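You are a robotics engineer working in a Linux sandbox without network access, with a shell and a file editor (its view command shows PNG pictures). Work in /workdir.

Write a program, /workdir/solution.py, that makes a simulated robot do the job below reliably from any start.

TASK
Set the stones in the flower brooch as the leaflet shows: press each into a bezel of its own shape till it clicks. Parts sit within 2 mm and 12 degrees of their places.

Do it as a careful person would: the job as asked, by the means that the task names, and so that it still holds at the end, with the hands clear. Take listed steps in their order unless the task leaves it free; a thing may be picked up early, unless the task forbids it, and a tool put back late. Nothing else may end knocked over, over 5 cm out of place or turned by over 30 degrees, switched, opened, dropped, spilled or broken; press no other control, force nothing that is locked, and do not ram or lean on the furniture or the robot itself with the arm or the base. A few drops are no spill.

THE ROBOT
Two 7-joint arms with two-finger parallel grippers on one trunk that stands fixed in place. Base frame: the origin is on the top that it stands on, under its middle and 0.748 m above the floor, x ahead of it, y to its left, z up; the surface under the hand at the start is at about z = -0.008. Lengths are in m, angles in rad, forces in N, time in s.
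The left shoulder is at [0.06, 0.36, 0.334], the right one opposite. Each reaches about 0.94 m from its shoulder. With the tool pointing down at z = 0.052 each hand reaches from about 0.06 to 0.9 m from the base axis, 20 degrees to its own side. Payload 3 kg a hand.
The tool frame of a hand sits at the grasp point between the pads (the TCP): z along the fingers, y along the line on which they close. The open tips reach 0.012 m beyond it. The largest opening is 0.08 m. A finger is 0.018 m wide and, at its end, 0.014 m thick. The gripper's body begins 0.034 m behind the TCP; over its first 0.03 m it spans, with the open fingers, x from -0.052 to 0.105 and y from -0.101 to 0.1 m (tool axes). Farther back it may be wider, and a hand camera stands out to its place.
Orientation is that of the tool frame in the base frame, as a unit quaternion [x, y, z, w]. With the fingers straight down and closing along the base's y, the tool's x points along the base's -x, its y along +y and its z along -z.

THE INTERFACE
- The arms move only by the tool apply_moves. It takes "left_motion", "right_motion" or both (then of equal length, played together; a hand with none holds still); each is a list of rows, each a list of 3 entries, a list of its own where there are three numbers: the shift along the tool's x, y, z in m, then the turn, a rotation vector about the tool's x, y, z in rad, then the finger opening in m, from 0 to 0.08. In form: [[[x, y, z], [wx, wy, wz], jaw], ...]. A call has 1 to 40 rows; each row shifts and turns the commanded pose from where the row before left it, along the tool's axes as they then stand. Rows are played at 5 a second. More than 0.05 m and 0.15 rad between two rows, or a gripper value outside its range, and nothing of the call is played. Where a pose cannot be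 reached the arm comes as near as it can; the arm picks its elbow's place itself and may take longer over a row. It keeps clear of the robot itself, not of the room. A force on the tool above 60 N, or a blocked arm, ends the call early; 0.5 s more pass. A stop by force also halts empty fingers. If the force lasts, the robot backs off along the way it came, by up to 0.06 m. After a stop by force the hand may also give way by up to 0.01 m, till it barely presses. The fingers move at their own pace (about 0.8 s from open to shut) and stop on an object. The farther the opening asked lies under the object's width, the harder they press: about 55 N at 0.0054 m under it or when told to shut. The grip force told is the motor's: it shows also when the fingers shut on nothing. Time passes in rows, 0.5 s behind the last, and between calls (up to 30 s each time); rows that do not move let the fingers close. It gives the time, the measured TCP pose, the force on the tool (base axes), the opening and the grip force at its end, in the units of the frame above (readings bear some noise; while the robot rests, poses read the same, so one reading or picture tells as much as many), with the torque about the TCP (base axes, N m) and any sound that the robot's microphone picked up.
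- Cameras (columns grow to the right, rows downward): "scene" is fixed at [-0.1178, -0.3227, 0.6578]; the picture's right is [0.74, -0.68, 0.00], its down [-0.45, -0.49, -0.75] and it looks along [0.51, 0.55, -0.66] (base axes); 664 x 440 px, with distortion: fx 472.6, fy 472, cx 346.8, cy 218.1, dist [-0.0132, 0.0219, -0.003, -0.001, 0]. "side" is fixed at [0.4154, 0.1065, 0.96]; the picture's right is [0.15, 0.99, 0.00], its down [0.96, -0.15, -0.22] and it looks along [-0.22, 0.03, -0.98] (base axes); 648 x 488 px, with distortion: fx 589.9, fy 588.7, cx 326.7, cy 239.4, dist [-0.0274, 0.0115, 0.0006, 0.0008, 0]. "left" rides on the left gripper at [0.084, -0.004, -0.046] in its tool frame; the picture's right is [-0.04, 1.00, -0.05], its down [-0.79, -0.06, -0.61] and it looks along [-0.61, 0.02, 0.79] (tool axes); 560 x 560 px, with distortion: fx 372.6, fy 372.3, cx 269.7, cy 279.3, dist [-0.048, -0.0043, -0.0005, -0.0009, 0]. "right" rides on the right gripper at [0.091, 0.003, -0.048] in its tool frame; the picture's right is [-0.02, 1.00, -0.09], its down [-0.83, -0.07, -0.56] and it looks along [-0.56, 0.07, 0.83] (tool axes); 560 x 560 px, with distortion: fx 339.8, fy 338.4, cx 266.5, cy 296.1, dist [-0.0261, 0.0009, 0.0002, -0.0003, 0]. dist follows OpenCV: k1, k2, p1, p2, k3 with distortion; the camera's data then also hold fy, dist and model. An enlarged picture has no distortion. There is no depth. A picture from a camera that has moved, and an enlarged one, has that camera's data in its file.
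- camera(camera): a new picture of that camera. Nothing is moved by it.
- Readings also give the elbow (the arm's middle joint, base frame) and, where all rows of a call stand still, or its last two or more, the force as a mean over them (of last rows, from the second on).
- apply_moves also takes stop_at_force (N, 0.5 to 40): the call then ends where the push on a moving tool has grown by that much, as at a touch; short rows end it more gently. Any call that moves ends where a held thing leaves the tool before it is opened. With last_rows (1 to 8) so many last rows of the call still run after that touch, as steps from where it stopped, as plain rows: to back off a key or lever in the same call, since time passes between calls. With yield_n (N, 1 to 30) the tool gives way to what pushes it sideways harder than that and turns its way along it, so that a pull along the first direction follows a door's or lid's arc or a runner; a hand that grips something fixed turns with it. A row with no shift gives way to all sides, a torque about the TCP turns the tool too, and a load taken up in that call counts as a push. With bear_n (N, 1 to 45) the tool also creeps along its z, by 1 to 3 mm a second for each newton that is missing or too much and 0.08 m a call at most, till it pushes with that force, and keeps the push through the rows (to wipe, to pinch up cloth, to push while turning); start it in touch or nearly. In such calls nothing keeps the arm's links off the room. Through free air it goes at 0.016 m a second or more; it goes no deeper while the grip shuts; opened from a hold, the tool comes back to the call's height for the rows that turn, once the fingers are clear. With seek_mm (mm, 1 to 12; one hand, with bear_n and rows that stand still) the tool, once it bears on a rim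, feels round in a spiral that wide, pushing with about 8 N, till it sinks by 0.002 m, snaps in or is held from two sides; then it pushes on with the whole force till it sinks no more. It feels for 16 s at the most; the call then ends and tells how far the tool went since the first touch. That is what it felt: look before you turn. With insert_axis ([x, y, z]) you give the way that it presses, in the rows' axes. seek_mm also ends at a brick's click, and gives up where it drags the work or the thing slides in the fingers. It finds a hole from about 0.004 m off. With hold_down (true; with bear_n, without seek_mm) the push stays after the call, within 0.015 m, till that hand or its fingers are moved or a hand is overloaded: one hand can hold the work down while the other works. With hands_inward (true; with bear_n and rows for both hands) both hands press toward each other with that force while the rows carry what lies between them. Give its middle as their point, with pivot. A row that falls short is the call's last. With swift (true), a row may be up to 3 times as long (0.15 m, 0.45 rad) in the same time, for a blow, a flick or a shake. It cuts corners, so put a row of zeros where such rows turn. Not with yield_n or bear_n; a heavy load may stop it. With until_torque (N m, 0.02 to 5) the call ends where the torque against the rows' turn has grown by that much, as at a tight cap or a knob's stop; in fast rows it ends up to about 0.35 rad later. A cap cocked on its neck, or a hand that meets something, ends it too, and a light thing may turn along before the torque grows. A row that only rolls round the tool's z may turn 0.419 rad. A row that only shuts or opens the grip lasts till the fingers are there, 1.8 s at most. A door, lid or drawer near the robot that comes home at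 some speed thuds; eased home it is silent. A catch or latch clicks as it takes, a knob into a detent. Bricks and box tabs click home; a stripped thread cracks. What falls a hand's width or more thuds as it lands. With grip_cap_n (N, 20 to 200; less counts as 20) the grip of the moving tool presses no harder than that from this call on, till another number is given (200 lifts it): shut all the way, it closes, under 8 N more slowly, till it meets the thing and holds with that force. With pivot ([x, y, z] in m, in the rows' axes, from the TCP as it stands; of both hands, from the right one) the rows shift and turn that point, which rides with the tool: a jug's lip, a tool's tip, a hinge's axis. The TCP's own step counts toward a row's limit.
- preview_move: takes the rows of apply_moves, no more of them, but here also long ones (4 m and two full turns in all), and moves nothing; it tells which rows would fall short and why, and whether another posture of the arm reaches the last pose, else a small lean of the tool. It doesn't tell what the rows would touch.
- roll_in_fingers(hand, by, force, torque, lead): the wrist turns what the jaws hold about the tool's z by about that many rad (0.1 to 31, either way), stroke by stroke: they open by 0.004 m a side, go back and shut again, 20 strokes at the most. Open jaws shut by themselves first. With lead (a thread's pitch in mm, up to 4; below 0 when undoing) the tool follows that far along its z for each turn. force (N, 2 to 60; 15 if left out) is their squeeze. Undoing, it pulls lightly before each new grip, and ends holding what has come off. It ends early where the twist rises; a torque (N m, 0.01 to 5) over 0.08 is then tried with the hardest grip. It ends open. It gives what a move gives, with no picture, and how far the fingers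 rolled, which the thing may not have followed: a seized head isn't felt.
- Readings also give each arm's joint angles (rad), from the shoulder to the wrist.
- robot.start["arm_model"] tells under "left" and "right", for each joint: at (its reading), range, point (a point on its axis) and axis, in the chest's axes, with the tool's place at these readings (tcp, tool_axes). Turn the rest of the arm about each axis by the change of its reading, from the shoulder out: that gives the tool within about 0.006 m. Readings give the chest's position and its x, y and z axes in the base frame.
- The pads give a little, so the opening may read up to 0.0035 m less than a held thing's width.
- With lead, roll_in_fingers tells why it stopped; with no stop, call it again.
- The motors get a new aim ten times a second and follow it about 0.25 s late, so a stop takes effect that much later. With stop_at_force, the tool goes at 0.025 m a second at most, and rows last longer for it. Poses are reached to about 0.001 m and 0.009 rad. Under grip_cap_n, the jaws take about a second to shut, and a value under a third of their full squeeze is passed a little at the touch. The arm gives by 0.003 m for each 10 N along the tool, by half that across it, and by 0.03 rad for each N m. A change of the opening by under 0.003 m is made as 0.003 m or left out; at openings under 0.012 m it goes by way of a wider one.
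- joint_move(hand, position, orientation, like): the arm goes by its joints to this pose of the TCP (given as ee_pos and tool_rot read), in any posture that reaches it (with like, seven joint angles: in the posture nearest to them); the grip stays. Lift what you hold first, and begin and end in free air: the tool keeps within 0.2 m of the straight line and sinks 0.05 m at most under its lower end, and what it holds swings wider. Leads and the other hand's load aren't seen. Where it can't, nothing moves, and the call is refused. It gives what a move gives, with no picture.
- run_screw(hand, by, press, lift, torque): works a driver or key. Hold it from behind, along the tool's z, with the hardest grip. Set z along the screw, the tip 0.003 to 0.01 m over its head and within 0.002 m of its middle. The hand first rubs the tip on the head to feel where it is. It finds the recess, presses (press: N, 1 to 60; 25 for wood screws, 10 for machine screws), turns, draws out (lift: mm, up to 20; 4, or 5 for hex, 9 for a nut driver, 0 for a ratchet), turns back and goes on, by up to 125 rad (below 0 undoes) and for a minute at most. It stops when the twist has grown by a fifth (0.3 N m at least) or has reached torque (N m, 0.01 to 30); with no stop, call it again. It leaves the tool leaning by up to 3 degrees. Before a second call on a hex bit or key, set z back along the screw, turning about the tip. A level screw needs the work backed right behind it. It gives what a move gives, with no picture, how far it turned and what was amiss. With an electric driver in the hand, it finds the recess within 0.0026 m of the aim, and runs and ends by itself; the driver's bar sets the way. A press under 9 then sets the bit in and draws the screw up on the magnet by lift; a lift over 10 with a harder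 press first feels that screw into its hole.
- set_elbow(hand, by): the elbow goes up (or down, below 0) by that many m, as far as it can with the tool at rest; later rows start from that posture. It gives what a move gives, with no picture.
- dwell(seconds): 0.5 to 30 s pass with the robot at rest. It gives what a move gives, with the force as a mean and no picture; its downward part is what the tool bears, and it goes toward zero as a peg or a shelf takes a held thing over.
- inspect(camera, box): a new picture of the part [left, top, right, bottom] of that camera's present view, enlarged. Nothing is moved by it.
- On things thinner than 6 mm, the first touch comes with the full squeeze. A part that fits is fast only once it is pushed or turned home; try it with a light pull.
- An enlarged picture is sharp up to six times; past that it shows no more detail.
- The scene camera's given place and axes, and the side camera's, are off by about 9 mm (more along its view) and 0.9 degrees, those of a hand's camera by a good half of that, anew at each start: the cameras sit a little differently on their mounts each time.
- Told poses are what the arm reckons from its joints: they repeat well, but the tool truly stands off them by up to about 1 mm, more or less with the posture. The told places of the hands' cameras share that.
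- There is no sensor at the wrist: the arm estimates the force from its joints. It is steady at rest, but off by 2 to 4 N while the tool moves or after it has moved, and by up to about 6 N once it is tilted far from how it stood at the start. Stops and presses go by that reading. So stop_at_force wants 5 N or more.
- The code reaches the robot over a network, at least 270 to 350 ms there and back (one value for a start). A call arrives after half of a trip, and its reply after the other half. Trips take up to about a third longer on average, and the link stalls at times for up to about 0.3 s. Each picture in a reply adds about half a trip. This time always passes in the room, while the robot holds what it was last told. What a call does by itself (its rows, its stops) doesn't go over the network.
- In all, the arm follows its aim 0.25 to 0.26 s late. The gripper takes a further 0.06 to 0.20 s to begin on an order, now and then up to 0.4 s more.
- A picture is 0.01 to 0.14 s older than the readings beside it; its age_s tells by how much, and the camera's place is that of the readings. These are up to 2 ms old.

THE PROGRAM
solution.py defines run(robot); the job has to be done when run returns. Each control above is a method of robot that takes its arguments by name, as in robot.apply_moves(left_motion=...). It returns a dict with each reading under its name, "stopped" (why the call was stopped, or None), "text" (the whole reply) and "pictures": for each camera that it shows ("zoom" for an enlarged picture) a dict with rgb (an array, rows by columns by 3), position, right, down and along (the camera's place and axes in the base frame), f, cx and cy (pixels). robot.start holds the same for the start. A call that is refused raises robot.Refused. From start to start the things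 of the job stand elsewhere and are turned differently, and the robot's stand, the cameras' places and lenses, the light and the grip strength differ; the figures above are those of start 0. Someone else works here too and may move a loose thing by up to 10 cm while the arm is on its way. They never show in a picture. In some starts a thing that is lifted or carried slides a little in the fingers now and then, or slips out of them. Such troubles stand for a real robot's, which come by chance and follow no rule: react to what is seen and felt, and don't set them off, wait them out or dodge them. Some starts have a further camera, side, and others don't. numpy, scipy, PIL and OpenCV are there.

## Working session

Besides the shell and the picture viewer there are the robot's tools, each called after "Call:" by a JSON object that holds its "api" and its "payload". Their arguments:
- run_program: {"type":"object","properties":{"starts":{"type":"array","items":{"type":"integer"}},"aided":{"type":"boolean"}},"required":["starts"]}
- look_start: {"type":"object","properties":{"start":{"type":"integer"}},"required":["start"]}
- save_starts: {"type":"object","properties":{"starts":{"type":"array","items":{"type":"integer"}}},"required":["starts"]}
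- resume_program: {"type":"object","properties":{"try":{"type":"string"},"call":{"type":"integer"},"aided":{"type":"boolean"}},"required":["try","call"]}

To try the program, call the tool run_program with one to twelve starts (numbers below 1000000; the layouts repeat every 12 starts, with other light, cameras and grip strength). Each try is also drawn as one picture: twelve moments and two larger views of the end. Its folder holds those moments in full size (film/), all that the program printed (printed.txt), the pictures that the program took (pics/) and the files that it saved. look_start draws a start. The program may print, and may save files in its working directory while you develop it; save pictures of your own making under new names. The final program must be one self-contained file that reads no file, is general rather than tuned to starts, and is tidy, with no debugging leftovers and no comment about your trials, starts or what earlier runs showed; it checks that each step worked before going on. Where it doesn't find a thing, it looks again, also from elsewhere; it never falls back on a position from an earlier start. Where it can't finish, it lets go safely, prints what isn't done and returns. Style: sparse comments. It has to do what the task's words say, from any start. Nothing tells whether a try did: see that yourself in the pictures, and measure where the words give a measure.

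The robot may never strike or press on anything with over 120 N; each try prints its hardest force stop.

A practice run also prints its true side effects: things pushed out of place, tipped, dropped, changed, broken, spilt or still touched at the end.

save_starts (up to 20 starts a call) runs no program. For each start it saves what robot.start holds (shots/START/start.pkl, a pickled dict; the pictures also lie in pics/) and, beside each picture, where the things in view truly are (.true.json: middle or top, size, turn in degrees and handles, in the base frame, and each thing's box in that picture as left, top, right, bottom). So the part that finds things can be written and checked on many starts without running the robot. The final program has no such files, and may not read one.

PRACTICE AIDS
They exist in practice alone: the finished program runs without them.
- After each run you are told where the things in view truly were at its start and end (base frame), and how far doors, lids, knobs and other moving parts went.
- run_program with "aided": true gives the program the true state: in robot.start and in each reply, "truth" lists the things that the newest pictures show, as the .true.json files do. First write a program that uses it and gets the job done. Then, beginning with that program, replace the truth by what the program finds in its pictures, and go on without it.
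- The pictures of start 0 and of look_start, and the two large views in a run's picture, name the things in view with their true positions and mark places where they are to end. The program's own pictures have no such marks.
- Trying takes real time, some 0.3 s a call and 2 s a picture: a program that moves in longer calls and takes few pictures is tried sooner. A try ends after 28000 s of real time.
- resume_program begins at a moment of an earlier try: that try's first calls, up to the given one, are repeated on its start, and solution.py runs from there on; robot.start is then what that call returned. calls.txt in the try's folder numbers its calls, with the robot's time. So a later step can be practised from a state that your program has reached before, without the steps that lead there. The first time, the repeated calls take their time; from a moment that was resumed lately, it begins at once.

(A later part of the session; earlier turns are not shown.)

```bash
cd /workdir && cat src/10_core.py src/20_shapes.py src/30_view.py
```

```text
from collections import deque, namedtuple
from contextlib import suppress
from functools import cached_property
from itertools import product

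import cv2
import numpy as np
from scipy.spatial.distance import cdist
from scipy.spatial.transform import Rotation as Rot

MM = 1e-3
UP = np.array([0.0, 0.0, 1.0])


# ---------------------------------------------------------------- frames

def unit(v):
    v = np.asarray(v, float)
    return v / (np.linalg.norm(v, axis=-1, keepdims=True) + 1e-12)


def dot(a, b):
    return (a * b).sum(-1)


def wrap(a, period=2 * np.pi):
    return (a + period / 2) % period - period / 2


def frame(p=(0, 0, 0), w=(0, 0, 0)):
    T = np.eye(4)
    T[:3, :3] = cv2.Rodrigues(np.array(w, float))[0]
    T[:3, 3] = p
    return T


def flat(x, y, z, yaw=0.0):
    return frame((x, y, z), (0, 0, yaw))


def inv(T):
    S = np.eye(4)
    S[:3, :3] = T[:3, :3].T
    S[:3, 3] = -T[:3, 3] @ T[:3, :3]
    return S


def carry(T, P):
    return np.asarray(P, float) @ T[:3, :3].T + T[:3, 3]


def shifted(T, d):
    S = T.copy()
    S[:3, 3] += d
    return S


def rotvec(T):
    return Rot.from_matrix(T[:3, :3]).as_rotvec()


def yaw_of(T):
    return np.arctan2(T[1, 0], T[0, 0])


def apart(p, q):
    return np.linalg.norm(p[:2] - q[:2])


def at_height(xy, z):
    return np.column_stack([xy, np.full(len(xy), z)])


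def along_edges(A, B, step, trim=0.0):
    """Points spread along the segments A-B, and the segments' directions at them."""
    A, B = np.asarray(A, float), np.asarray(B, float)
    n = np.maximum(1, np.round(np.linalg.norm(B - A, axis=1) / step)).astype(int)
    i = np.repeat(np.arange(len(A)), n)
    t = trim + (1 - 2 * trim) * np.concatenate([(np.arange(k) + 0.5) / k for k in n])
    return A[i] + (B - A)[i] * t[:, None], unit(B - A)[i]


def along_loop(P, step, trim=0.0):
    return along_edges(P, np.roll(P, -1, 0), step, trim)


def rectangle(length, width):
    return np.array([[1, 1], [-1, 1], [-1, -1], [1, -1]]) * [length / 2, width / 2]


def crossing(p, u, q, v):
    """Where the rays from p along u and from q along v come nearest, and by how much they miss."""
    n = np.cross(u, v)
    t = dot(np.cross(q - p, v), n) / (dot(n, n) + 1e-12)
    miss = dot(q - p, unit(n))
    return p + t[..., None] * u + miss[..., None] / 2 * unit(n), np.abs(miss)


# ---------------------------------------------------------------- the kit's shapes (at scale 1)

def mirrored(half):
    half = np.array(half, float) * MM
    return np.vstack([half, (half[1:-1] * [1, -1])[::-1]])


def ngon(n, radius):
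    a = np.arange(n) * 2 * np.pi / n
    return radius * np.column_stack([np.cos(a), np.sin(a)])


def outward(outline):
    return unit(np.roll(outline, -1, 0) - outline)[:, ::-1] * [1, -1]


def grown(outline, by):
    n = outward(outline)
    m = np.roll(n, 1, 0)
    return outline + by * (n + m) / (1 + (n * m).sum(1))[:, None]


OUTLINE = {
    "pearl": ngon(32, 7.5 * MM),
    "petal": mirrored([(11.12, 0), (4.6, 4.6), (-2.36, 7.09), (-6.84, 6.88), (-9.95, 4.44), (-11.12, 0)]),
    "leaf": mirrored([(12.5, 0), (7.97, 4.02), (2.79, 6.11), (-2.79, 6.11), (-7.97, 4.02), (-12.5, 0)]),
    "bud": ngon(12, 6.5 * MM),
}


def solid(kind):
    o = OUTLINE[kind]
    rings = [(grown(o, -0.5 * MM), 0), (o, 0.55)]
    if kind == "pearl":
        rings += [(o * np.cos(a), 6.75 + 6.25 * np.sin(a)) for a in np.linspace(0, 1.4, 8)]
    else:
        c = o.mean(0)
        rings += [(o, 7.35), (c + 0.795 * ((o + np.roll(o, -1, 0)) / 2 - c), 9.3), (c + 0.53 * (o - c), 10.3)]
    return np.vstack([at_height(ring, z * MM) for ring, z in rings])


SOLID = {kind: solid(kind) for kind in OUTLINE}
MIDDLE = {"pearl": (0, 0, 5.6 * MM), "petal": (-1.2 * MM, 0, 4.6 * MM), "leaf": (0, 0, 4.6 * MM), "bud": (0, 0, 4.6 * MM)}


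def resting(kind, tilt, side=0):
    """Pose, over the spot under its middle, of a stone that is tipped by tilt toward its direction side (degrees)."""
    T = frame(w=(0, np.radians(tilt), 0)) @ flat(0, 0, 0, -np.radians(side))
    return shifted(T, -np.append(carry(T, MIDDLE[kind])[:2], carry(T, SOLID[kind])[:, 2].min()))


RESTS = {kind: [resting(kind, *way) for way in [(0,), (180,), *ways]] for kind, ways in {
    "pearl": [(95,), (120,), (145,), (166,)],
    "petal": [(90, 70), (90, -70), (90, 93), (90, -93)],
    "leaf": [(90, 90)],
    "bud": [(90, 15)]}.items()}
SYMMETRY = {"pearl": 24, "petal": 1, "leaf": 2, "bud": 12}
TUMBLED = {kind: [resting(kind, tilt, side) for tilt in (15, 35, 55, 75, 105, 125, 145, 165)
                  for side in range(0, 360 // SYMMETRY[kind], 60 if tilt in (15, 165) else 30)] for kind in RESTS}

# In the leaflet's order: kind, x, y and turn, in the frame of the top of the block that carries the brooch.
BEZELS = ([("pearl", -24 * MM, 0, 0)]
          + [("petal", (-24 - 25.1 * np.cos(a)) * MM, -25.1 * np.sin(a) * MM, a) for a in np.radians([0, 72, 144, 216, 288])]
          + [("leaf", 31 * MM, side * 17.5 * MM, side * np.radians(50)) for side in (1, -1)]
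          + [("bud", 56 * MM, side * 13 * MM, 0) for side in (1, -1)])
FLOOR, RIM = 2.0 * MM, 4.5 * MM
BLOCK, BOARD = rectangle(0.16, 0.1), rectangle(0.39, 0.2) + (0, 0.02)
MAT_DEPTH, TABLE_DEPTH = 13.5 * MM, 25.5 * MM
BROOCH = mirrored([(65, 0), (62, 20), (38, 30), (-35, 38), (-62, 6), (-63, 0)])


# ---------------------------------------------------------------- pictures and edges

def blur(img, sigma):
    return cv2.GaussianBlur(img, (0, 0), sigma)


def disc(radius):
    return cv2.getStructuringElement(cv2.MORPH_ELLIPSE, (2 * int(radius) + 1,) * 2)


class View:
    """An enlarged (distortion-free) picture, with the pose of the tool that carried the camera."""

    def __init__(self, pic, tool, mount, jaw=0.08):
        self.rgb = np.ascontiguousarray(pic["rgb"])
        self.img = blur(self.rgb.astype(np.float32), 0.7)
        self.f = np.array([pic["f"], pic.get("fy", pic["f"])])
        self.c = np.array([pic["cx"], pic["cy"]])
        self.size = np.array(self.rgb.shape[1::-1])
        self.tool, self.jaw = tool, jaw
        self.cam = tool @ mount
        self.clear = np.ones(self.rgb.shape[:2], np.uint8)

    @property
    def eye(self):
        return self.cam[:3, 3]

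    def pixels(self, Q):
        return Q[..., :2] / np.maximum(Q[..., 2:], 5e-3) * self.f + self.c

    def project(self, P):
        return self.pixels(carry(inv(self.cam), P))

    def rays(self, uv):
        return unit((np.asarray(uv, float) - self.c) / self.f @ self.cam[:3, :2].T + self.cam[:3, 2])

    def on_plane(self, uv, z):
        d = self.rays(uv)
        return self.eye + d * (z - self.eye[2]) / np.minimum(d[..., 2:], -0.02)

    def px_per_m(self, P):
        return self.f[0] / ((P - self.eye) @ self.cam[:3, 2])

    def sees(self, uv, margin=3):
        ok = np.all((uv > margin) & (uv < self.size - 1 - margin), -1)
        ij = np.clip(np.round(uv), 0, self.size - 1).astype(int)
        return ok & (self.clear[ij[..., 1], ij[..., 0]] > 0)

    def paint(self, mask, P, value):
        cv2.fillConvexPoly(mask, cv2.convexHull(np.clip(self.project(P), -2e4, 2e4).round().astype(np.int32)), value)

    def hide(self, P):
        self.paint(self.clear, P, 0)

    def sample(self, uv, img=None):
        uv = uv.astype(np.float32)
        return cv2.remap(self.img if img is None else img, uv[..., 0], uv[..., 1], cv2.INTER_LINEAR,
                         borderMode=cv2.BORDER_REPLICATE)

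    @cached_property
    def grain(self):
        step = cv2.Sobel(self.img - blur(self.img, 2.5), -1, 1, 0)[::3, ::3] / 4
        return float(np.median(np.linalg.norm(step, axis=2))) + 0.2

    @cached_property
    def field(self):
        """Direction of sharp edges, as its second and fourth harmonics; about zero on smooth or grainy ground."""
        fine = self.img - blur(self.img, 2.5)
        g = (cv2.Sobel(fine, -1, 1, 0) + 1j * cv2.Sobel(fine, -1, 0, 1)) / 4
        z = (g * g).sum(2)
        size = np.abs(z) + 1e-6
        z = z / size
        weight = size / (size + (3 * self.grain) ** 2) * self.clear
        return (np.dstack([z.real, z.imag, (z * z).real, (z * z).imag]) * weight[..., None]).astype(np.float32)

    def edges(self, T, P, D):
        """Pixels and picture normals of edge points P with directions D, on a model at T in the camera."""
        uv = self.pixels(carry(T, P))
        return uv, unit(self.pixels(carry(T, P + 1e-4 * D)) - uv)[:, ::-1] * [1, -1]

    def snap(self, uv, normal, reach):
        """Offset to the best sharp edge along each normal, and its strength against the grain."""
        k = np.arange(-reach - 4, reach + 5)
        line = uv[:, None] + k[None, :, None] * normal[:, None]
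        side = normal[:, None, ::-1] * [1, -1]
        profile = sum(self.sample(line + s * side) for s in (-2, -1, 0, 1, 2)) / 5
        step = (profile[:, 2:] - profile[:, :-2]) / self.grain
        size = np.linalg.norm(step, axis=2)
        a, b, c = size[:, 2:-4], size[:, 3:-3], size[:, 4:-2]
        sharp = np.clip(b - ((step[:, :-6] + step[:, 6:]) * unit(step[:, 3:-3])).sum(2) / 2, 0, b) * (b >= a) * (b > c)
        j = (sharp ** 2 / (sharp ** 2 + 9) * np.exp(-0.6 * (k[4:-4] / reach) ** 2)).argmax(1)
        i = np.arange(len(uv))
        a, b, c = a[i, j], b[i, j], c[i, j]
        return j - reach + np.clip(0.5 * (c - a) / (2 * b - a - c + 1e-6), -0.5, 0.5), sharp[i, j]


class Matcher:
    """Slides outlines over a coarse copy of a view's edge field."""

    def __init__(self, view, cell, radius):
        self.cell = max(1, int(round(cell)))
        self.r = int(np.ceil(radius / self.cell))
        coarse = blur(view.field, 0.7 * self.cell)[::self.cell, ::self.cell] * self.cell
        self.last = np.array(coarse.shape[1::-1]) + 2 * self.r - 1
        padded = np.pad(coarse, ((2 * self.r,) * 2, (2 * self.r,) * 2, (0, 0)))
        self.windows = np.lib.stride_tricks.sliding_window_view(padded, (2 * self.r + 1,) * 2, (0, 1))

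    def best(self, uv, normal):
        ij = np.clip(np.round(uv / self.cell).astype(int) + self.r, 0, self.last)
        z = (normal[:, 0] + 1j * normal[:, 1]) ** 2
        code = np.column_stack([z.real, z.imag, (z * z).real, (z * z).imag]).astype(np.float32)
        score = np.tensordot(code, self.windows[ij[:, 1], ij[:, 0]], 2) / len(uv)
        row, col = np.unravel_index(score.argmax(), score.shape)
        return float(score[row, col]), (np.array([col, row]) - self.r) * self.cell


def fit_edges(views, outline, place, sigma, reaches, start=None):
    """Fits parameters (with prior spread sigma about zero) so that model edges lie on picture edges.

    place(x, view) gives the model's pose in the camera, outline(pose, view) its edge points and directions.
    A reach of over 20 px slides the whole outline. Also returns the share of the edge that was found in place."""
    sigma = np.asarray(sigma, float)
    x = np.zeros(len(sigma)) if start is None else np.array(start, float)

    def observe(reach):
        found, visible = [], 0
        for view in views:
            T = place(x, view)
            P, D = outline(T, view)
            uv, normal = view.edges(T, P, D)
            seen = view.sees(uv)
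            visible += max(seen.sum(), 0.3 * len(uv))
            if seen.any():
                P, uv, normal = P[seen], uv[seen], normal[seen]
                if reach > 20:
                    found.append((view, P, uv + Matcher(view, 1.5 + reach / 40, reach).best(uv, normal)[1], normal))
                else:
                    offset, strength = view.snap(uv, normal, reach)
                    ok = strength > 1.5
                    found.append((view, P[ok], (uv + offset[:, None] * normal)[ok], normal[ok]))
        return found, visible

    def misfit(y, found):
        return np.concatenate([[]] + [((v.pixels(carry(place(y, v), P)) - uv) * n).sum(1) for v, P, uv, n in found])

    for reach in reaches:
        found, _ = observe(max(2, int(round(reach))))
        width = max(0.5, min(reach, 20) / 4)
        r = misfit(x, found)
        J = np.column_stack([(misfit(x + d, found) - r) * 1e3 for d in np.diag(sigma) * 1e-3])
        move = np.zeros(len(x))
        for _ in range(6):
            weight = 0.25 / (width ** 2 + (reach <= 20) * (r + J @ move) ** 2)
            move = -np.linalg.solve(J.T * weight @ J + np.eye(len(x)), J.T @ (weight * r) + x / sigma)
        x = x + move * sigma
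    found, visible = observe(2)
    return x, float((np.abs(misfit(x, found)) < 0.8).sum() / max(visible, 1))
```

```bash
cd /workdir && cat src/40_stones.py src/45_scene.py
```

```text
# ---------------------------------------------------------------- seeing stones

PLAUSIBLE, SURE, CHECKED = 0.4, 0.58, 1.1


class Stone:
    def __init__(self, kind, pose, scale):
        self.kind, self.pose, self.scale = kind, pose, scale
        self.quality, self.trust, self.tries = 0.0, 0.0, 0

    @cached_property
    def middle(self):
        return carry(self.pose, np.multiply(MIDDLE[self.kind], self.scale))

    @cached_property
    def corners(self):
        return carry(self.pose, SOLID[self.kind] * self.scale)

    @cached_property
    def footprint(self):
        return prism(np.eye(4), grown(hull_of(self.corners), 1.5 * MM), self.corners[:, 2].max())

    @property
    def bottom(self):
        return self.corners[:, 2].min()

    @property
    def tilt(self):
        return np.arccos(np.clip(self.pose[2, 2], -1, 1))

    @property
    def merit(self):
        """The quality of the fit, marked down for a stone on its side, which any corner resembles."""
        return self.quality - 0.04 * (self.tilt > 0.1) - 0.13 * (np.sin(self.tilt) > 0.1)

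    def within(self, T):
        return Stone(self.kind, T @ self.pose, self.scale)

    def moved(self, shift, turn=(0, 0, 0)):
        return self.within(frame(self.middle + shift, turn) @ frame(-self.middle))

    def silhouette(self, T, view, step=0.6 * MM):
        P = SOLID[self.kind] * self.scale
        hull = cv2.convexHull(view.pixels(carry(T, P)).astype(np.float32), returnPoints=False)[:, 0]
        A, B = P[hull], P[np.roll(hull, -1)]
        if self.kind == "pearl" and unit(T[:3, 3]) @ T[:3, 2] > 0.25:
            base = np.arange(len(OUTLINE["pearl"]))
            inner = base[~np.isin(base, hull) & ~np.isin(base + len(base), hull)]
            A, B = np.vstack([A, P[inner]]), np.vstack([B, P[(inner + 1) % len(base)]])
        return along_edges(A, B, step)

    def match(self, views, matchers):
        """How well the silhouette fits nearby, and where the stone's middle is then."""
        middle, scores, rays = self.middle, [], []
        for view, matcher in zip(views, matchers):
            T = inv(view.cam) @ shifted(self.pose, middle - self.middle)
            score, shift = matcher.best(*view.edges(T, *self.silhouette(T, view, MM)))
            middle = view.on_plane(view.project(middle) + shift, middle[2])
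            scores.append(score)
            rays += [view.eye, unit(middle - view.eye)]
        return np.mean(scores), crossing(*rays)[0] if len(views) == 2 else middle

    def fitted(self, views, sigma, reach, axes=np.eye(3)):
        """The stone moved so that its silhouette lies on the views' edges; sigma is its freedom along and about axes."""
        def at(x):
            return self.moved(axes @ x[:3], axes @ x[3:6])

        def place(x, view):
            return inv(view.cam) @ shifted(at(x).pose, x[6:] * (views.index(view) - (len(views) - 1) / 2))

        reach *= views[0].px_per_m(self.middle)
        reaches = ([reach] if reach > 20 else []) + list(np.geomspace(np.clip(reach, 3, 9), 2, 4))
        x, share = fit_edges(views, self.silhouette, place, list(sigma) + [0.5 * MM] * 3, reaches)
        stone = at(x)
        stone.quality = share
        return stone


def recognise(views, spot, radius, scale, rests=RESTS):
    """Stones that could be lying within radius of the ground point spot, the likeliest first."""
    matchers = [Matcher(view, 0.4 * MM * view.px_per_m(spot), r * view.px_per_m(spot)) for view, r in zip(views, (radius, 8 * MM))]
    guesses = []
    for kind in rests:
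        for rest in rests[kind]:
            span = 2 * np.pi / (SYMMETRY[kind] if abs(rest[2, 2]) > 0.999 else 1)
            stones = [Stone(kind, flat(*spot, yaw) @ shifted(rest, rest[:3, 3] * (scale - 1)), scale)
                      for yaw in np.arange(0, span - 0.01, np.radians(15 if kind == "pearl" else 7.5))]
            scores, middles = zip(*(stone.match(views, matchers) for stone in stones))
            for i in np.flatnonzero(scores >= np.maximum(np.roll(scores, 1), np.roll(scores, -1))):
                guesses.append((scores[i] * (1.15 if rest[2, 2] > 0.999 else 1), stones[i], middles[i]))
    found = []
    for _, stone, middle in sorted(guesses, key=lambda guess: -guess[0]):
        if len(found) < 16 and sum(other.kind == stone.kind for other in found) < 7:
            rise = MM if len(views) == 2 else 0.3 * MM
            lean = 0.015 if abs(stone.pose[2, 2]) > 0.999 else 0.08
            found.append(stone.moved(middle - stone.middle).fitted(views, [MM, MM, rise, lean, lean, 0.1], 0.6 * MM))
    return sorted(found, key=lambda stone: -stone.merit)


def identify(views, spot, kind, room):
    """The stone that two close views show near spot, or None. Failing a good fit, the kind sought is tried at any tilt."""
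    def best():
        return max(filter(room.admits, guesses), default=None,
                   key=lambda stone: stone.merit - min(0.2, 0.05 * (room.hover(stone) / MM) ** 2))

    guesses = recognise(views, spot, 0.017, room.scale)
    if not best() or best().quality < 0.72:
        for stone in guesses[:6] + recognise(views, spot, 0.017, room.scale, {kind: TUMBLED[kind]}):
            for _ in range(3):
                stone = stone.fitted(views, [MM, MM, MM, 0.2, 0.2, 0.2], 1.2 * MM)
            stone.quality -= 0.05
            guesses.append(stone)
    return best()


def in_fingers(stone, view):
    """The held stone as the hand's camera shows it; it may have slid between the pads."""
    stone = stone.fitted([view], [4 * MM, 0.3 * MM, 0.15 * MM, 0.01, 0.05, 0.02], 6 * MM, view.tool[:3, :3])
    return stone.fitted([view], [3 * MM, 0.3 * MM, 2 * MM, 0.005, 0.02, 0.01], 0.6 * MM, view.tool[:3, :3])


def specks(view, z):
    """Stone-sized spots that differ from the ground round them, in colour or by a rim: (strength, pixel)."""
    cell = MM * view.px_per_m(view.on_plane(view.size / 2, z))
    shrink = 1 / max(1.0, cell)
    mm = cell * shrink
    small = cv2.resize(view.img, None, fx=shrink, fy=shrink, interpolation=cv2.INTER_AREA)
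    tone = np.log(small + 20) @ np.array([[1, -1, 0], [0.5, 0.5, -1], [0.1, 0.1, 0.1]], np.float32).T
    tone = np.clip((tone - (tone.max((0, 1)) + tone.min((0, 1))) / 2) * 250 + 128, 0, 255)
    odd = np.linalg.norm(blur(tone - cv2.medianBlur(tone.round().astype(np.uint8), 2 * int(15 * mm) + 1), mm), axis=2)
    rim = cv2.resize(np.linalg.norm(blur(view.field[..., :2], 1), axis=2), small.shape[1::-1], interpolation=cv2.INTER_AREA)
    signal = blur(np.log1p(odd / 4) + 2 * rim, 4.5 * mm)
    xx, yy, xy = (cv2.Sobel(signal, -1, *order) * 5 * mm * mm for order in ((2, 0), (0, 2), (1, 1)))
    peak = -(xx + yy) / 2 - np.hypot((xx - yy) / 2, xy)
    rows, cols = np.nonzero((peak == cv2.dilate(peak, disc(6 * mm))) & (peak > 0.04))
    return [(peak[r, c], (np.array([c, r]) + 0.5) / shrink - 0.5) for r, c in zip(rows, cols)]


def palest_spot(view, room):
    """The spot on the block, apart from the seated stones, that looks least like wood or gold."""
    top = np.zeros_like(view.clear)
    view.paint(top, carry(room.block, at_height(grown(BLOCK, -2 * MM), 0) * room.scale), 1)
    for stone in room.seated.values():
        view.paint(top, stone.middle + 1.25 * (stone.corners - stone.middle), 0)
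    pale = np.log(view.img + 10) @ np.float32([-1, 0.85, 0.15])
    pale = np.clip(pale - np.median(pale[top > 0]), 0, 0.2) * top * view.clear
    _, strength, _, uv = cv2.minMaxLoc(blur(pale, 4 * MM * view.px_per_m(room.block[:3, 3])))
    return strength, room.ground_at(view.on_plane(uv, room.block[2, 3] + 8 * MM))


# ---------------------------------------------------------------- seeing the fingers, the block and the leaflets

PAD_EDGES = np.array([[(8.37, 9.81, -5.29), (8.85, 9.49, 8.49)], [(-8.69, 0.29, -5.41), (-8.86, 7.8, -5.52)],
                      [(8.5, 8.16, -5.83), (-8.5, 7.97, -6.03)], [(6.67, 1.06, 11.35), (7.51, 9.46, 10.89)],
                      [(-8.64, 0.06, -5.29), (-8.49, -0.07, 0.0)]]) * MM
MOUNT_SPREAD = [4 * MM, 4 * MM, 6 * MM, 0.006, 0.006, 0.006]


def pad_edges(T, view):
    E = PAD_EDGES + (0, view.jaw / 2, 0)
    E = np.vstack([E, E * (1, -1, 1)])
    return along_edges(E[:, 0], E[:, 1], 0.5 * MM, 0.05)


def bezel_frame(i, scale):
    _, x, y, yaw = BEZELS[i]
    return flat(x * scale, y * scale, FLOOR * scale, yaw)


def rim_edges(bezels):
    loops = [carry(bezel_frame(i, 1), at_height(grown(OUTLINE[BEZELS[i][0]], by * MM), RIM - FLOOR))
             for i in bezels for by in (0.97, 1.85)]
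    return [np.vstack(part) for part in zip(*(along_loop(loop, 1.5 * MM) for loop in loops))]


BLOCK_EDGES = along_loop(at_height(BLOCK, 0), 2 * MM, 0.02)


def scaled(T, scale):
    return T @ np.diag([scale, scale, scale, 1])


def spot_block(view, z):
    """Pose and scale of a light rectangle of the block's size on dark ground, or None."""
    red = view.img[..., 0]
    px = view.f[0] / (view.eye[2] - z)
    best, found = 0.25, None
    for level in np.geomspace(*np.percentile(red, [2, 90]) + 5, 12):
        mask = cv2.morphologyEx((red > level).astype(np.uint8), cv2.MORPH_OPEN, disc(max(1, 0.002 * px)))
        for contour in cv2.findContours(mask, cv2.RETR_LIST, cv2.CHAIN_APPROX_NONE)[0]:
            if not 0.004 < cv2.contourArea(contour) / px ** 2 < 0.04:
                continue
            inside = cv2.morphologyEx(cv2.drawContours(0 * mask, [contour], 0, 1, -1), cv2.MORPH_OPEN, disc(0.012 * px))
            ring = cv2.dilate(inside, disc(0.018 * px)) > inside
            for outline in cv2.findContours(inside, cv2.RETR_EXTERNAL, cv2.CHAIN_APPROX_NONE)[0]:
                xy = view.on_plane(outline[:, 0], z)[:, :2].astype(np.float32)
                centre, (a, b), angle = cv2.minAreaRect(xy)
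                scale = np.sqrt(a * b / 0.016)
                if abs(scale - 1) > 0.2 or abs(max(a, b) / min(a, b) - 1.6) > 0.2:
                    continue
                score = (cv2.contourArea(xy) / (a * b)) ** 6 * (1 - np.median(red[ring]) / np.median(red[inside > 0]))
                if score > best:
                    best, found = score, (flat(*centre, z, np.radians(angle + 90 * (a < b))), scale)
    return found


def facing(view, block, scale):
    """The block's frame with x toward the buds, told by the bezels' rims."""
    matcher = Matcher(view, 1, 3 * MM * view.px_per_m(block[:3, 3]))
    rims = rim_edges(range(len(BEZELS)))
    return max((block, block @ flat(0, 0, 0, np.pi)),
               key=lambda T: matcher.best(*view.edges(scaled(inv(view.cam) @ T, scale), *rims))[0])


def fit_mount(finger_views, block_views, told, block=np.eye(4), scale=1.0, start=None):
    """Finds how the camera sits on the hand, together with the block's pose and scale."""
    def unpack(x):
        return told @ frame(x[:3], x[3:6]), block @ flat(*x[6:10]), scale + x[10]

    def place(x, view):
        mount, T, s = unpack(x)
        if view in finger_views:
            return inv(mount)
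        return scaled(inv(shifted(view.tool, x[11:].reshape(-1, 3)[block_views.index(view)]) @ mount) @ T, s)

    sigma = MOUNT_SPREAD + [0.02, 0.02, 0.02, 0.1, 0.1] + [0.4 * MM] * 3 * len(block_views)
    x = np.zeros(len(sigma))
    if start is not None:
        x[:6] = np.append((inv(told) @ start)[:3, 3], rotvec(inv(told) @ start))
    x, share = fit_edges(finger_views + block_views, lambda T, view: pad_edges(T, view) if view in finger_views else BLOCK_EDGES,
                         place, sigma, [100, 40, 22, 12, 8, 5, 3, 2, 2], x)
    return *unpack(x), share


def stereo_points(a, b):
    """Points in the room, triangulated from the features that two views share."""
    sift = cv2.SIFT_create(contrastThreshold=0.02)
    (ka, da), (kb, db) = (sift.detectAndCompute(cv2.cvtColor(v.rgb, cv2.COLOR_RGB2GRAY), v.clear) for v in (a, b))
    if min(len(ka), len(kb)) < 2:
        return np.zeros((0, 3))
    uv = np.reshape([(ka[m.queryIdx].pt, kb[m.trainIdx].pt) for m, n in cv2.BFMatcher().knnMatch(da, db, k=2)
                     if m.distance < 0.8 * n.distance], (-1, 2, 2))
    P, miss = crossing(a.eye, a.rays(uv[:, 0]), b.eye, b.rays(uv[:, 1]))
    return P[miss < 2.5 * MM]


LEAFLET_SLOPE, LEAFLET_HEIGHT = np.tan(np.radians(28)), 0.285


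def find_leaflets(P, table):
    """Frames (on the foot line, x to the back) and widths of the leaning sheets among the points P."""
    P = P[(P[:, 2] > table + 0.03) & (P[:, 2] < table + LEAFLET_HEIGHT) & (P[:, 0] > 0.25)] - table * UP
    sheets = []
    while len(P) > 10 and len(sheets) < 3:
        yaws = np.radians(np.arange(-45, 45, 0.5))
        depth = P @ np.array([np.cos(yaws), np.sin(yaws), np.full(len(yaws), -LEAFLET_SLOPE)])
        votes = np.array([np.convolve(np.histogram(d, 1000, (0, 1))[0], np.hanning(13), "same") for d in depth.T])
        k, foot = np.unravel_index(votes.argmax(), votes.shape)
        off = np.abs(depth[:, k] - (foot + 0.5) * MM)
        along = P @ (-np.sin(yaws[k]), np.cos(yaws[k]), 0)
        run = np.sort(along[off < 5 * MM])
        run = max(np.split(run, np.flatnonzero(np.diff(run) > 0.07) + 1), key=len)
        if len(run) < 10:
            break
        sheets.append((flat(0, 0, table, yaws[k]) @ flat((foot + 0.5) * MM, (run[0] + run[-1]) / 2, 0), np.ptp(run) + 0.05))
        P = P[(off > 0.02) | (along < run[0] - 0.02) | (along > run[-1] + 0.02)]
    return sheets


def blue_ground(view, mat, z):
    """Points of the largest patch that is clearly bluer than the black mat (of which mat holds points)."""
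    tone = np.log(view.img + 10)
    blue = blur(tone[..., 2] - tone[..., 0], 1)
    mask = blue > np.median(view.sample(view.project(mat)[None], blue)) + 0.17
    px = view.f[0] / (view.eye[2] - z)
    mask = cv2.morphologyEx(mask.astype(np.uint8) & view.clear, cv2.MORPH_CLOSE, disc(0.009 * px))
    count, labels = cv2.connectedComponents(mask)
    cores = np.bincount(labels[cv2.erode(mask, disc(0.03 * px), borderValue=0) > 0], minlength=1)
    rows, cols = np.nonzero((labels == cores.argmax()) & (mask > 0))
    return view.on_plane(np.column_stack([cols, rows]), z)[:, :2]
```

```bash
cd /workdir && cat src/55_room.py src/60_arm.py
```

```text
# ---------------------------------------------------------------- obstacles

def prism(T, outline, top):
    """Bounding planes (normal, offset) of an upright convex prism."""
    n = at_height(outward(outline), 0) @ T[:3, :3].T
    return np.vstack([np.column_stack([n, dot(n, carry(T, at_height(outline, 0)))]), [0, 0, 1, top]])


def hull_of(P):
    hull = cv2.convexHull((P[:, :2] / MM).astype(np.float32))
    return cv2.convexHull(cv2.approxPolyDP(hull, 0.3, True))[:, 0] * MM


def gap_to(planes, P):
    return (P @ planes[:, :3].T - planes[:, 3]).max(-1)


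def gap_to_any(solids, P):
    return np.min([gap_to(planes, P) for planes in solids], 0)


def gap_to_balls(balls, P):
    return (cdist(P.reshape(-1, 3), balls[:, :3]) - balls[:, 3]).min(1).reshape(P.shape[:-1])


def box_points(low, high, step=1.0, sides=2):
    """Grid points of a box that lie on at least so many of its sides."""
    axes = [np.linspace(a, b, int(np.ceil((b - a) / step)) + 1) for a, b in zip(low, high)]
    P = np.stack(np.meshgrid(*axes), -1).reshape(-1, 3)
    return P[(np.isclose(P, low) | np.isclose(P, high)).sum(1) >= sides]


TIP = 0.012
PALM = np.vstack([box_points((-0.022, -0.103, -0.11), (0.022, 0.103, -0.033), 0.02),
                  box_points((-0.052, -0.025, -0.085), (-0.03, 0.025, -0.0465), 0.025)])
CAMERA = box_points((-0.02, -0.013, -0.038), (0.02, 0.013, -0.01), 0.03)
FINGERTIP = box_points((-0.0088, 0, -0.006), (0.0088, 0.014, TIP), 0.003, 1)
FINGER = box_points((-0.0105, 0.008, -0.033), (0.0105, 0.026, -0.007), 0.03)


def both_fingers(P, jaw):
    return [(P + (0, jaw / 2, 0)) * (1, side, 1) for side in (1, -1)]


# Points of the hand, each with the distance from an arm's column at which the robot stops it.
KEEP_OFF = np.array([(0, 0.082, -0.054, 0.128), (0, -0.082, -0.054, 0.128), (0, 0, -0.07, 0.16),
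                     (0.098, 0, -0.07, 0.119), (0, 0, -0.156, 0.158), (0, 0, -0.028, 0.124)])
# The trunk's pole as spheres (x, y, z, radius), its foot and bracket, and the plates that the arms stand on.
POLE = np.array([(0.025 - 0.19 * z, 0, z, 0.025) for z in np.arange(0.08, 0.9, 0.025)])
TRUNK = [prism(np.eye(4), ngon(16, 0.056), 0.06),
         np.vstack([prism(flat(-0.01, 0, 0), rectangle(0.16, 0.05), 0.106), (0, 0, -1, -0.09)])]
PLATES = [prism(flat(0.025, y, 0), rectangle(0.27, 0.21), 0.0) for y in (-0.36, 0.36)]
# Space kept free beyond the right shoulder, and ahead of the work until the leaflets have been measured.
SIDE_WALL = [np.array([[0, 1, 0, -0.51]]), np.array([[0.25, 0.97, 0, -0.48]])]
UNSEEN = [np.array([[-1, 0, 0, -0.66]]), np.array([[-0.88, 0, 0.47, -0.34], [0, 0, 1, 0.28]])]


class Room:
    """What is known of the things on the table."""

    def __init__(self):
        self.block, self.scale, self.table = None, 1.0, 0.0
        self.leaflets, self.other_kit, self.tiara = UNSEEN, [], []
        self.loose, self.seated = [], {}

    @property
    def level(self):
        """Height of the TCP at which a held stone passes over the finished brooch."""
        return self.table + TABLE_DEPTH * self.scale + 0.046

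    @property
    def tall(self):
        return TRUNK + SIDE_WALL + self.leaflets + self.tiara

    def grounds(self, margin=0.0):
        top, s = self.block[2, 3], self.scale
        steps = [(BOARD, -MAT_DEPTH), (BLOCK, 0), (BROOCH, RIM)]
        return ([np.array([[0, 0, 1, self.table]])] + PLATES + self.other_kit
                + [prism(self.block, grown(outline * s, margin), top + z * s) for outline, z in steps])

    def ground_at(self, P):
        tops = [planes[-1, 3] for planes in self.grounds() if gap_to(planes, np.append(P[:2], -1)) < 0]
        return np.append(P[:2], max(tops))

    def hover(self, stone):
        """How far the stone's lowest point is off the ground round its middle; on the brooch, any height goes."""
        if self.on_block(stone.middle):
            return max(0.0, self.block[2, 3] - stone.bottom)
        return min(abs(stone.bottom - self.ground_at(stone.middle[:2] + d)[2]) for d in ngon(4, 5 * MM))

    def admits(self, stone):
        """Whether a loose stone can lie like this: not sunk into the block, nor in a seated one."""
        return (not (self.on_block(stone.middle) and self.hover(stone) > 2 * MM)
                and all(np.linalg.norm(other.middle - stone.middle) > 8 * MM for other in self.seated.values()))

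    def low(self, but=None):
        stones = [stone for stone in self.loose if stone.trust > SURE] + list(self.seated.values())
        return self.grounds(1.5 * MM) + [stone.footprint for stone in stones if stone is not but]

    def move_block(self, block):
        self.seated = {i: stone.within(block @ inv(self.block)) for i, stone in self.seated.items()}
        self.block = block

    def seat(self, i, block=None):
        return (self.block if block is None else block) @ bezel_frame(i, self.scale)

    def empty(self, kind):
        return [i for i, bezel in enumerate(BEZELS) if bezel[0] == kind and i not in self.seated]

    def surplus(self, kind):
        return sum(stone.kind == kind and stone.trust > SURE for stone in self.loose) - len(self.empty(kind))

    def on_block(self, P):
        return self.ground_at(P)[2] > self.block[2, 3] - MM

    def note_stone(self, stone, trust):
        twins = [other for other in self.loose if apart(other.middle, stone.middle) < 0.011]
        if trust >= max([PLAUSIBLE] + [twin.trust for twin in twins]):
            stone.trust = trust
            self.loose = [other for other in self.loose if other not in twins] + [stone]

    def note_leaflets(self, sheets):
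        self.leaflets = [] if sheets else UNSEEN
        for T, width in sheets:
            face = T[:3, :3] @ unit((-1, 0, LEAFLET_SLOPE))
            tent = prism(T, rectangle(0.3, width) + (0.147, 0), self.table + LEAFLET_HEIGHT)
            wall = prism(T, rectangle(0.3, width + 0.1) + (0.365, 0), 2.0)
            self.leaflets += [np.vstack([tent, np.append(face, face @ T[:3, 3] + 2 * MM)]), wall]

    def note_other_kit(self, views):
        """The blue board beside the work: what lies on it belongs to another job."""
        z = self.block[2, 3] - MAT_DEPTH * self.scale
        mat = carry(self.block, along_loop(at_height(grown(BOARD, -0.015), -MAT_DEPTH), 0.01)[0] * self.scale)
        xy = np.vstack([blue_ground(view, mat, z) for view in views])
        if len(xy) > 50:
            centre, (a, b), angle = cv2.minAreaRect(xy.astype(np.float32))
            T = flat(*centre, 0, np.radians(angle))
            if abs(T[:3, 0] @ self.block[:3, 0]) < 0.7:
                T, a, b = T @ flat(0, 0, 0, np.pi / 2), b, a
            near = np.sign(T[:3, 0] @ (self.block[:3, 3] - T[:3, 3]))
            self.other_kit = [prism(T, rectangle(a + 0.004, b + 0.004), z + 0.014)]
            self.tiara = [prism(T, rectangle(0.16, 0.16) + (near * (a / 2 - 0.195), 0), z + 0.07)]


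# ---------------------------------------------------------------- one arm

class Setback(Exception):
    """A step did not work out; the job looks again and goes on from what it sees."""


class NoWay(Setback):
    """The arm did not set out, because no way was found."""


def camera_pose(pic):
    return frame(pic["position"], Rot.from_matrix(np.column_stack([pic["right"], pic["down"], pic["along"]])).as_rotvec())


PARKED = {"left": flat(0.37, 0.73, 0.43, 0.87) @ DOWN, "right": flat(0.48, -0.24, 0.43, 0.28) @ DOWN}
NEAR = 0.02 * UP
CLEARANCE = 6 * MM


class Arm:
    def __init__(self, robot, side, room):
        self.robot, self.side, self.room, self.other = robot, side, room, None
        self.chain = Chain(robot.start, side)
        self.lens = robot.start["pictures"][side]
        self.clicked = False
        self.note(robot.start)
        self.aim, self.jaw = self.pose, 0.08
        self.told = self.mount = inv(self.pose) @ camera_pose(self.lens)
        self.rests = self.chain.postures(PARKED[side], 200)
        self.rests = self.rests[self.link_gap(self.chain.forward(self.rests)[1], POLE) > 0.02]
        self.rest_centres = self.chain.forward(self.rests)[1]
        self.shunned = deque(maxlen=20)
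        self.dice = np.random.default_rng(0)

    def note(self, reply):
        position, turn, angles, self.width, force = (reply[f"{self.side}_{name}"] for name in (
            "ee_pos", "tool_rot", "joint angles", "width", "ft_force"))
        self.pose, self.q, self.force = frame(position, Rot.from_quat(turn).as_rotvec()), np.array(angles), np.array(force)
        self.clicked |= any(sound in str(reply.get("heard")) for sound in ("snap", "click"))
        return not reply.get("stopped") and not any("out of reach" in key for key in reply)

    # -- what is free

    @property
    def hand(self):
        return np.vstack([PALM, carry(self.mount, CAMERA)])

    def balls(self, q):
        """The pole and this arm in the posture q, as obstacles to the other arm."""
        return np.vstack([POLE, np.column_stack([self.chain.forward(q)[1], self.chain.radius])])

    def link_gap(self, centres, balls):
        link, radius = self.chain.link, self.chain.radius
        moving, inner, outer = (link > 0) & (link < 6), link < 2, np.arange(len(link)) >= np.searchsorted(link, 5) - 2
        P = centres[:, moving]
        gap = np.min([gap_to_any(self.room.tall, P), gap_to_balls(balls, P), P[..., 2] - self.room.table - 0.03], 0)
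        own = np.linalg.norm(centres[:, outer, None] - centres[:, None, inner], axis=-1) - radius[outer, None] - radius[inner]
        return np.minimum((gap - radius[moving]).min(1), own.min((1, 2))) - 8 * MM

    def hand_gap(self, tools, balls):
        tools = tools[..., None, :, :]
        P = apply(tools, np.vstack([self.hand, box_points((-0.01, -0.028, 0.015), (0.01, 0.028, 0.015))]))
        keep = apply(tools, KEEP_OFF[:, :3])
        x, y, _ = np.abs(self.chain.shoulder)
        columns = np.hypot(keep[..., 0] - x, np.abs(keep[..., 1]) - y) - KEEP_OFF[:, 3] + 4 * MM
        return np.min([gap.min(-1) for gap in (gap_to_any(self.room.tall, P), gap_to_balls(balls, P) - 6 * MM, columns)], 0)

    def fits(self, T, jaws, solids):
        """Whether the hand at T, with each of these openings, is clear of the solids and of the leaflets."""
        tips = carry(T, np.vstack([P for jaw in jaws for P in both_fingers(FINGERTIP, jaw)]))
        close = [planes for planes in solids + self.room.tall if gap_to(planes, T[:3, 3]) < 0.06]
        if close and gap_to_any(close, tips).min() < 0.3 * MM:
            return False
        return gap_to_any(solids, carry(T, np.vstack([self.hand, *both_fingers(FINGER, max(jaws))]))).min() > 2 * MM

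    def rest(self, work):
        """The parked posture that leaves the other arm most room over the point work."""
        column = np.array([(*work[:2], z, 0) for z in (0.2, 0.27, 0.34, 0.41, 0.5)])
        space = (gap_to_balls(column, self.rest_centres) - self.chain.radius).min(1)
        return self.rests[np.argmin(self.chain.strain(self.rests) - 60 * np.minimum(space, 0.13)
                                    + 2 * (np.abs(self.rests - self.q).max(1) > 0.1))]

    def free_postures(self, T, balls):
        Q = self.chain.postures(T) if self.hand_gap(T, balls) > CLEARANCE else np.zeros((0, 7))
        for q in self.shunned:
            Q = Q[np.abs(Q - q).max(1) > 0.15]
        return Q[self.link_gap(self.chain.forward(Q)[1], balls) > CLEARANCE] if len(Q) else Q

    def above(self, T):
        return shifted(T, max(0.0, self.room.level - T[2, 3]) * UP)

    def reach(self, T):
        """Cost of working at T, and the posture above it from which to come down; infinite where that can't be."""
        balls = self.other.balls(self.other.rest(T[:3, 3]))
        low = self.free_postures(T, balls)
        high = self.free_postures(self.above(T), balls) if len(low) and T[2, 3] < self.room.level else low
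        if not len(high):
            return np.inf, None
        change = cdist(high, low, "chebyshev")
        cost = np.where(change < 0.6, self.chain.strain(low) + 2 * change, np.inf).min(1)
        cost += 0.15 * np.abs(high - self.q).sum(1) + 0.3 * self.chain.strain(high)
        return cost.min(), high[cost.argmin()]

    def route(self, goal):
        """Postures that lead to goal by straight joint moves, high enough and clear of everything."""
        balls = self.other.balls(self.other.q)

        def gaps(Q):
            tools, centres = self.chain.forward(Q)
            return tools[:, :3, 3], np.array([self.link_gap(centres, balls).min(), self.hand_gap(tools, balls).min(),
                                              tools[:, 2, 3].min() - self.room.level + 0.012])

        def free(a, b):
            p, gap = gaps(np.linspace(a, b, 3 + int(np.abs(b - a).max() / 0.04)))
            return ((gap > least).all() and np.linalg.norm(p - np.linspace(p[0], p[-1], len(p)), axis=1).max() < 0.15
                    and p[:, 2].min() > min(p[0, 2], p[-1, 2]) - 0.035)

        ends, least = gaps(np.array([self.q, goal]))
        least = np.minimum(least - 3 * MM, (0.01, 0.01, CLEARANCE))
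        if free(self.q, goal):
            return [goal]
        onward, backward = [[self.q]], [[goal]]
        for spread in np.linspace(0.01, 1, 400):
            t = np.clip(self.dice.normal(0.5, 0.15 + 2 * spread), 0, 1)
            blend = self.q + t * (goal - self.q) + self.dice.normal(0, 0.4 * spread, 7)
            T = self.chain.forward(blend)[0]
            T[:3, 3] = ends[0] + t * (ends[1] - ends[0]) + self.dice.uniform((-0.2, -0.2, 0), (0.2, 0.2, 0.35)) * spread ** 0.7
            Q = self.free_postures(T, balls)
            if len(Q):
                via = Q[np.abs(Q - blend).sum(1).argmin()]
                head, tail = (next((path + [via] for path in tree[:1] + tree[1:][-5:] if free(path[-1], via)), None)
                              for tree in (onward, backward))
                if head and tail:
                    path = head + tail[-2::-1]
                    for i in range(len(path) - 2, 0, -1):
                        if free(path[i - 1], path[i + 1]):
                            del path[i]
                    return path[1:]
                onward += [head] if head else []
                backward += [tail] if tail else []
        self.shunned.append(goal)
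        raise NoWay("no clear way for the arm")

    # -- moving

    def slide(self, T, step=0.01, **options):
        """Moves the tool on a straight line; tells whether it got there."""
        shift, turn = T[:3, 3] - self.aim[:3, 3], rotvec(inv(self.aim) @ T)
        n = int(np.clip(np.ceil(max(np.linalg.norm(shift) / step, np.linalg.norm(turn) / 0.1)), 1, 40))
        rows = [[(shift / n @ (self.aim @ frame(w=turn * i / n))[:3, :3]).tolist(), (turn / n).tolist(), self.jaw]
                for i in range(n)]
        arrived = self.note(self.robot.apply_moves(**{f"{self.side}_motion": rows}, **options))
        self.aim = T if arrived else shifted(T, self.pose[:3, 3] - T[:3, 3])
        return arrived

    def grip(self, jaw):
        if abs(jaw - self.jaw) > 0.5 * MM:
            self.jaw = float(jaw)
            self.slide(self.aim)

    def jump(self, T, q):
        try:
            arrived = self.note(self.robot.joint_move(hand=self.side, position=T[:3, 3].tolist(), like=q.tolist(),
                                                      orientation=Rot.from_matrix(T[:3, :3]).as_quat().tolist()))
        except self.robot.Refused as refusal:
            self.shunned.append(q)
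            raise NoWay(f"a move was refused: {refusal}")
        self.aim = T if arrived else self.pose
        if not arrived:
            raise Setback("a move was cut short")

    def nudge(self, T):
        """A short move through free air that keeps the posture."""
        Q = self.chain.postures(T, 400)
        change = np.abs(Q - self.q).max(1, initial=0)
        if len(Q) and change.min() < 0.7:
            with suppress(NoWay):
                return self.jump(T, Q[change.argmin()])
        if not self.slide(T, stop_at_force=10):
            raise Setback("a short move was cut short")

    def rise(self):
        if self.aim[2, 3] < self.room.level - 2 * MM:
            top = self.above(self.aim)
            self.slide(shifted(self.aim, np.minimum(NEAR, top[2, 3] - self.aim[2, 3])))
            if self.aim[2, 3] < self.room.level - 2 * MM:
                try:
                    self.nudge(top)
                except Setback:
                    self.slide(top)

    def follow(self, T, q):
        self.rise()
        for _ in range(4):
            for via in self.route(q)[:-1]:
                self.jump(self.chain.forward(via)[0], via)
                if np.abs(self.q - via).max() > 0.25:
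                    break
            else:
                return self.jump(T, q)
        raise Setback("the arm keeps taking another posture")

    def park(self, work):
        q = self.rest(work)
        while np.abs(q - self.q).max() > 0.15:
            try:
                return self.follow(PARKED[self.side], q)
            except NoWay:
                if self.aim[2, 3] > 0.35 or not self.slide(shifted(self.aim, 0.1 * UP), stop_at_force=10):
                    raise

    def travel(self, T):
        """Goes to T, or to the travelling height above it, once the other arm has made room."""
        work = T[:3, 3]
        try:
            self.other.park(work)
        except NoWay:
            self.park(self.other.pose[:3, 3])
            self.other.park(work)
        for attempt in range(5):
            with suppress(NoWay):
                if attempt == 2:
                    self.park(self.other.pose[:3, 3])
                cost, q = self.reach(T)
                if cost == np.inf:
                    break
                return self.follow(self.above(T), q)
        raise Setback("a pose is out of reach")

    # -- looking

    def point_camera(self, eye, target, yaw=0.0):
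        """Brings the camera as near to eye as it can, looking at target."""
        home = unit((self.chain.shoulder + (0.3, 0, 0) - eye) * (1, 1, 0))
        for pull, lift, turn in sorted(product(np.arange(0, 0.3, 0.04), (0, 0.06, 0.15), (0, 0.5, -0.5, 1, -1)),
                                       key=lambda o: o[0] + o[1] + 0.1 * abs(o[2])):
            place = eye + pull * home + lift * UP
            T = flat(0, 0, 0, yaw + turn) @ DOWN
            T = frame(w=Rot.align_vectors([unit(target - place)], [(T @ self.mount)[:3, 2]])[0].as_rotvec()) @ T
            T = shifted(T, place - (T @ self.mount)[:3, 3])
            if self.reach(T)[0] < 8:
                return self.travel(T)
        raise Setback("no place to look from")

    def look(self, point=None, radius=0.0):
        """A picture of what lies within radius of point, or of all that the camera sees."""
        size = np.array(self.lens["rgb"].shape[1::-1])
        box = np.append((0, 0), size)
        if point is not None:
            x, y, depth = carry(inv(self.pose @ self.mount), point)
            zoom = self.lens["f"] / max(depth, 0.02)
            half = int(np.clip(radius * zoom, size.min() / 12, size.min() / 2))
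            middle = np.clip(np.round([x * zoom + self.lens["cx"], y * zoom + self.lens["cy"]]), half, size - half)
            box = np.append(middle - half, middle + half)
        pic = self.robot.inspect(camera=self.side, box=box.astype(int).tolist())["pictures"]["zoom"]
        view = View(pic, camera_pose(pic) @ inv(self.told), self.mount, self.width)
        if self.mount is not self.told:
            for part in both_fingers(FINGERTIP * 1.05, self.width - 0.6 * MM) + both_fingers(FINGER * (1, 1.2, 1), self.width - 4 * MM):
                view.hide(carry(view.tool, part))
        return view

    def look_at_fingers(self):
        views = []
        for jaw, places, radius in ((0.05, (-0.03, 0.03), 0.024), (0.02, (0,), 0.032)):
            self.grip(jaw)
            views += [self.look(carry(self.pose, (0, y, 0.002)), radius) for y in places]
        return views
```

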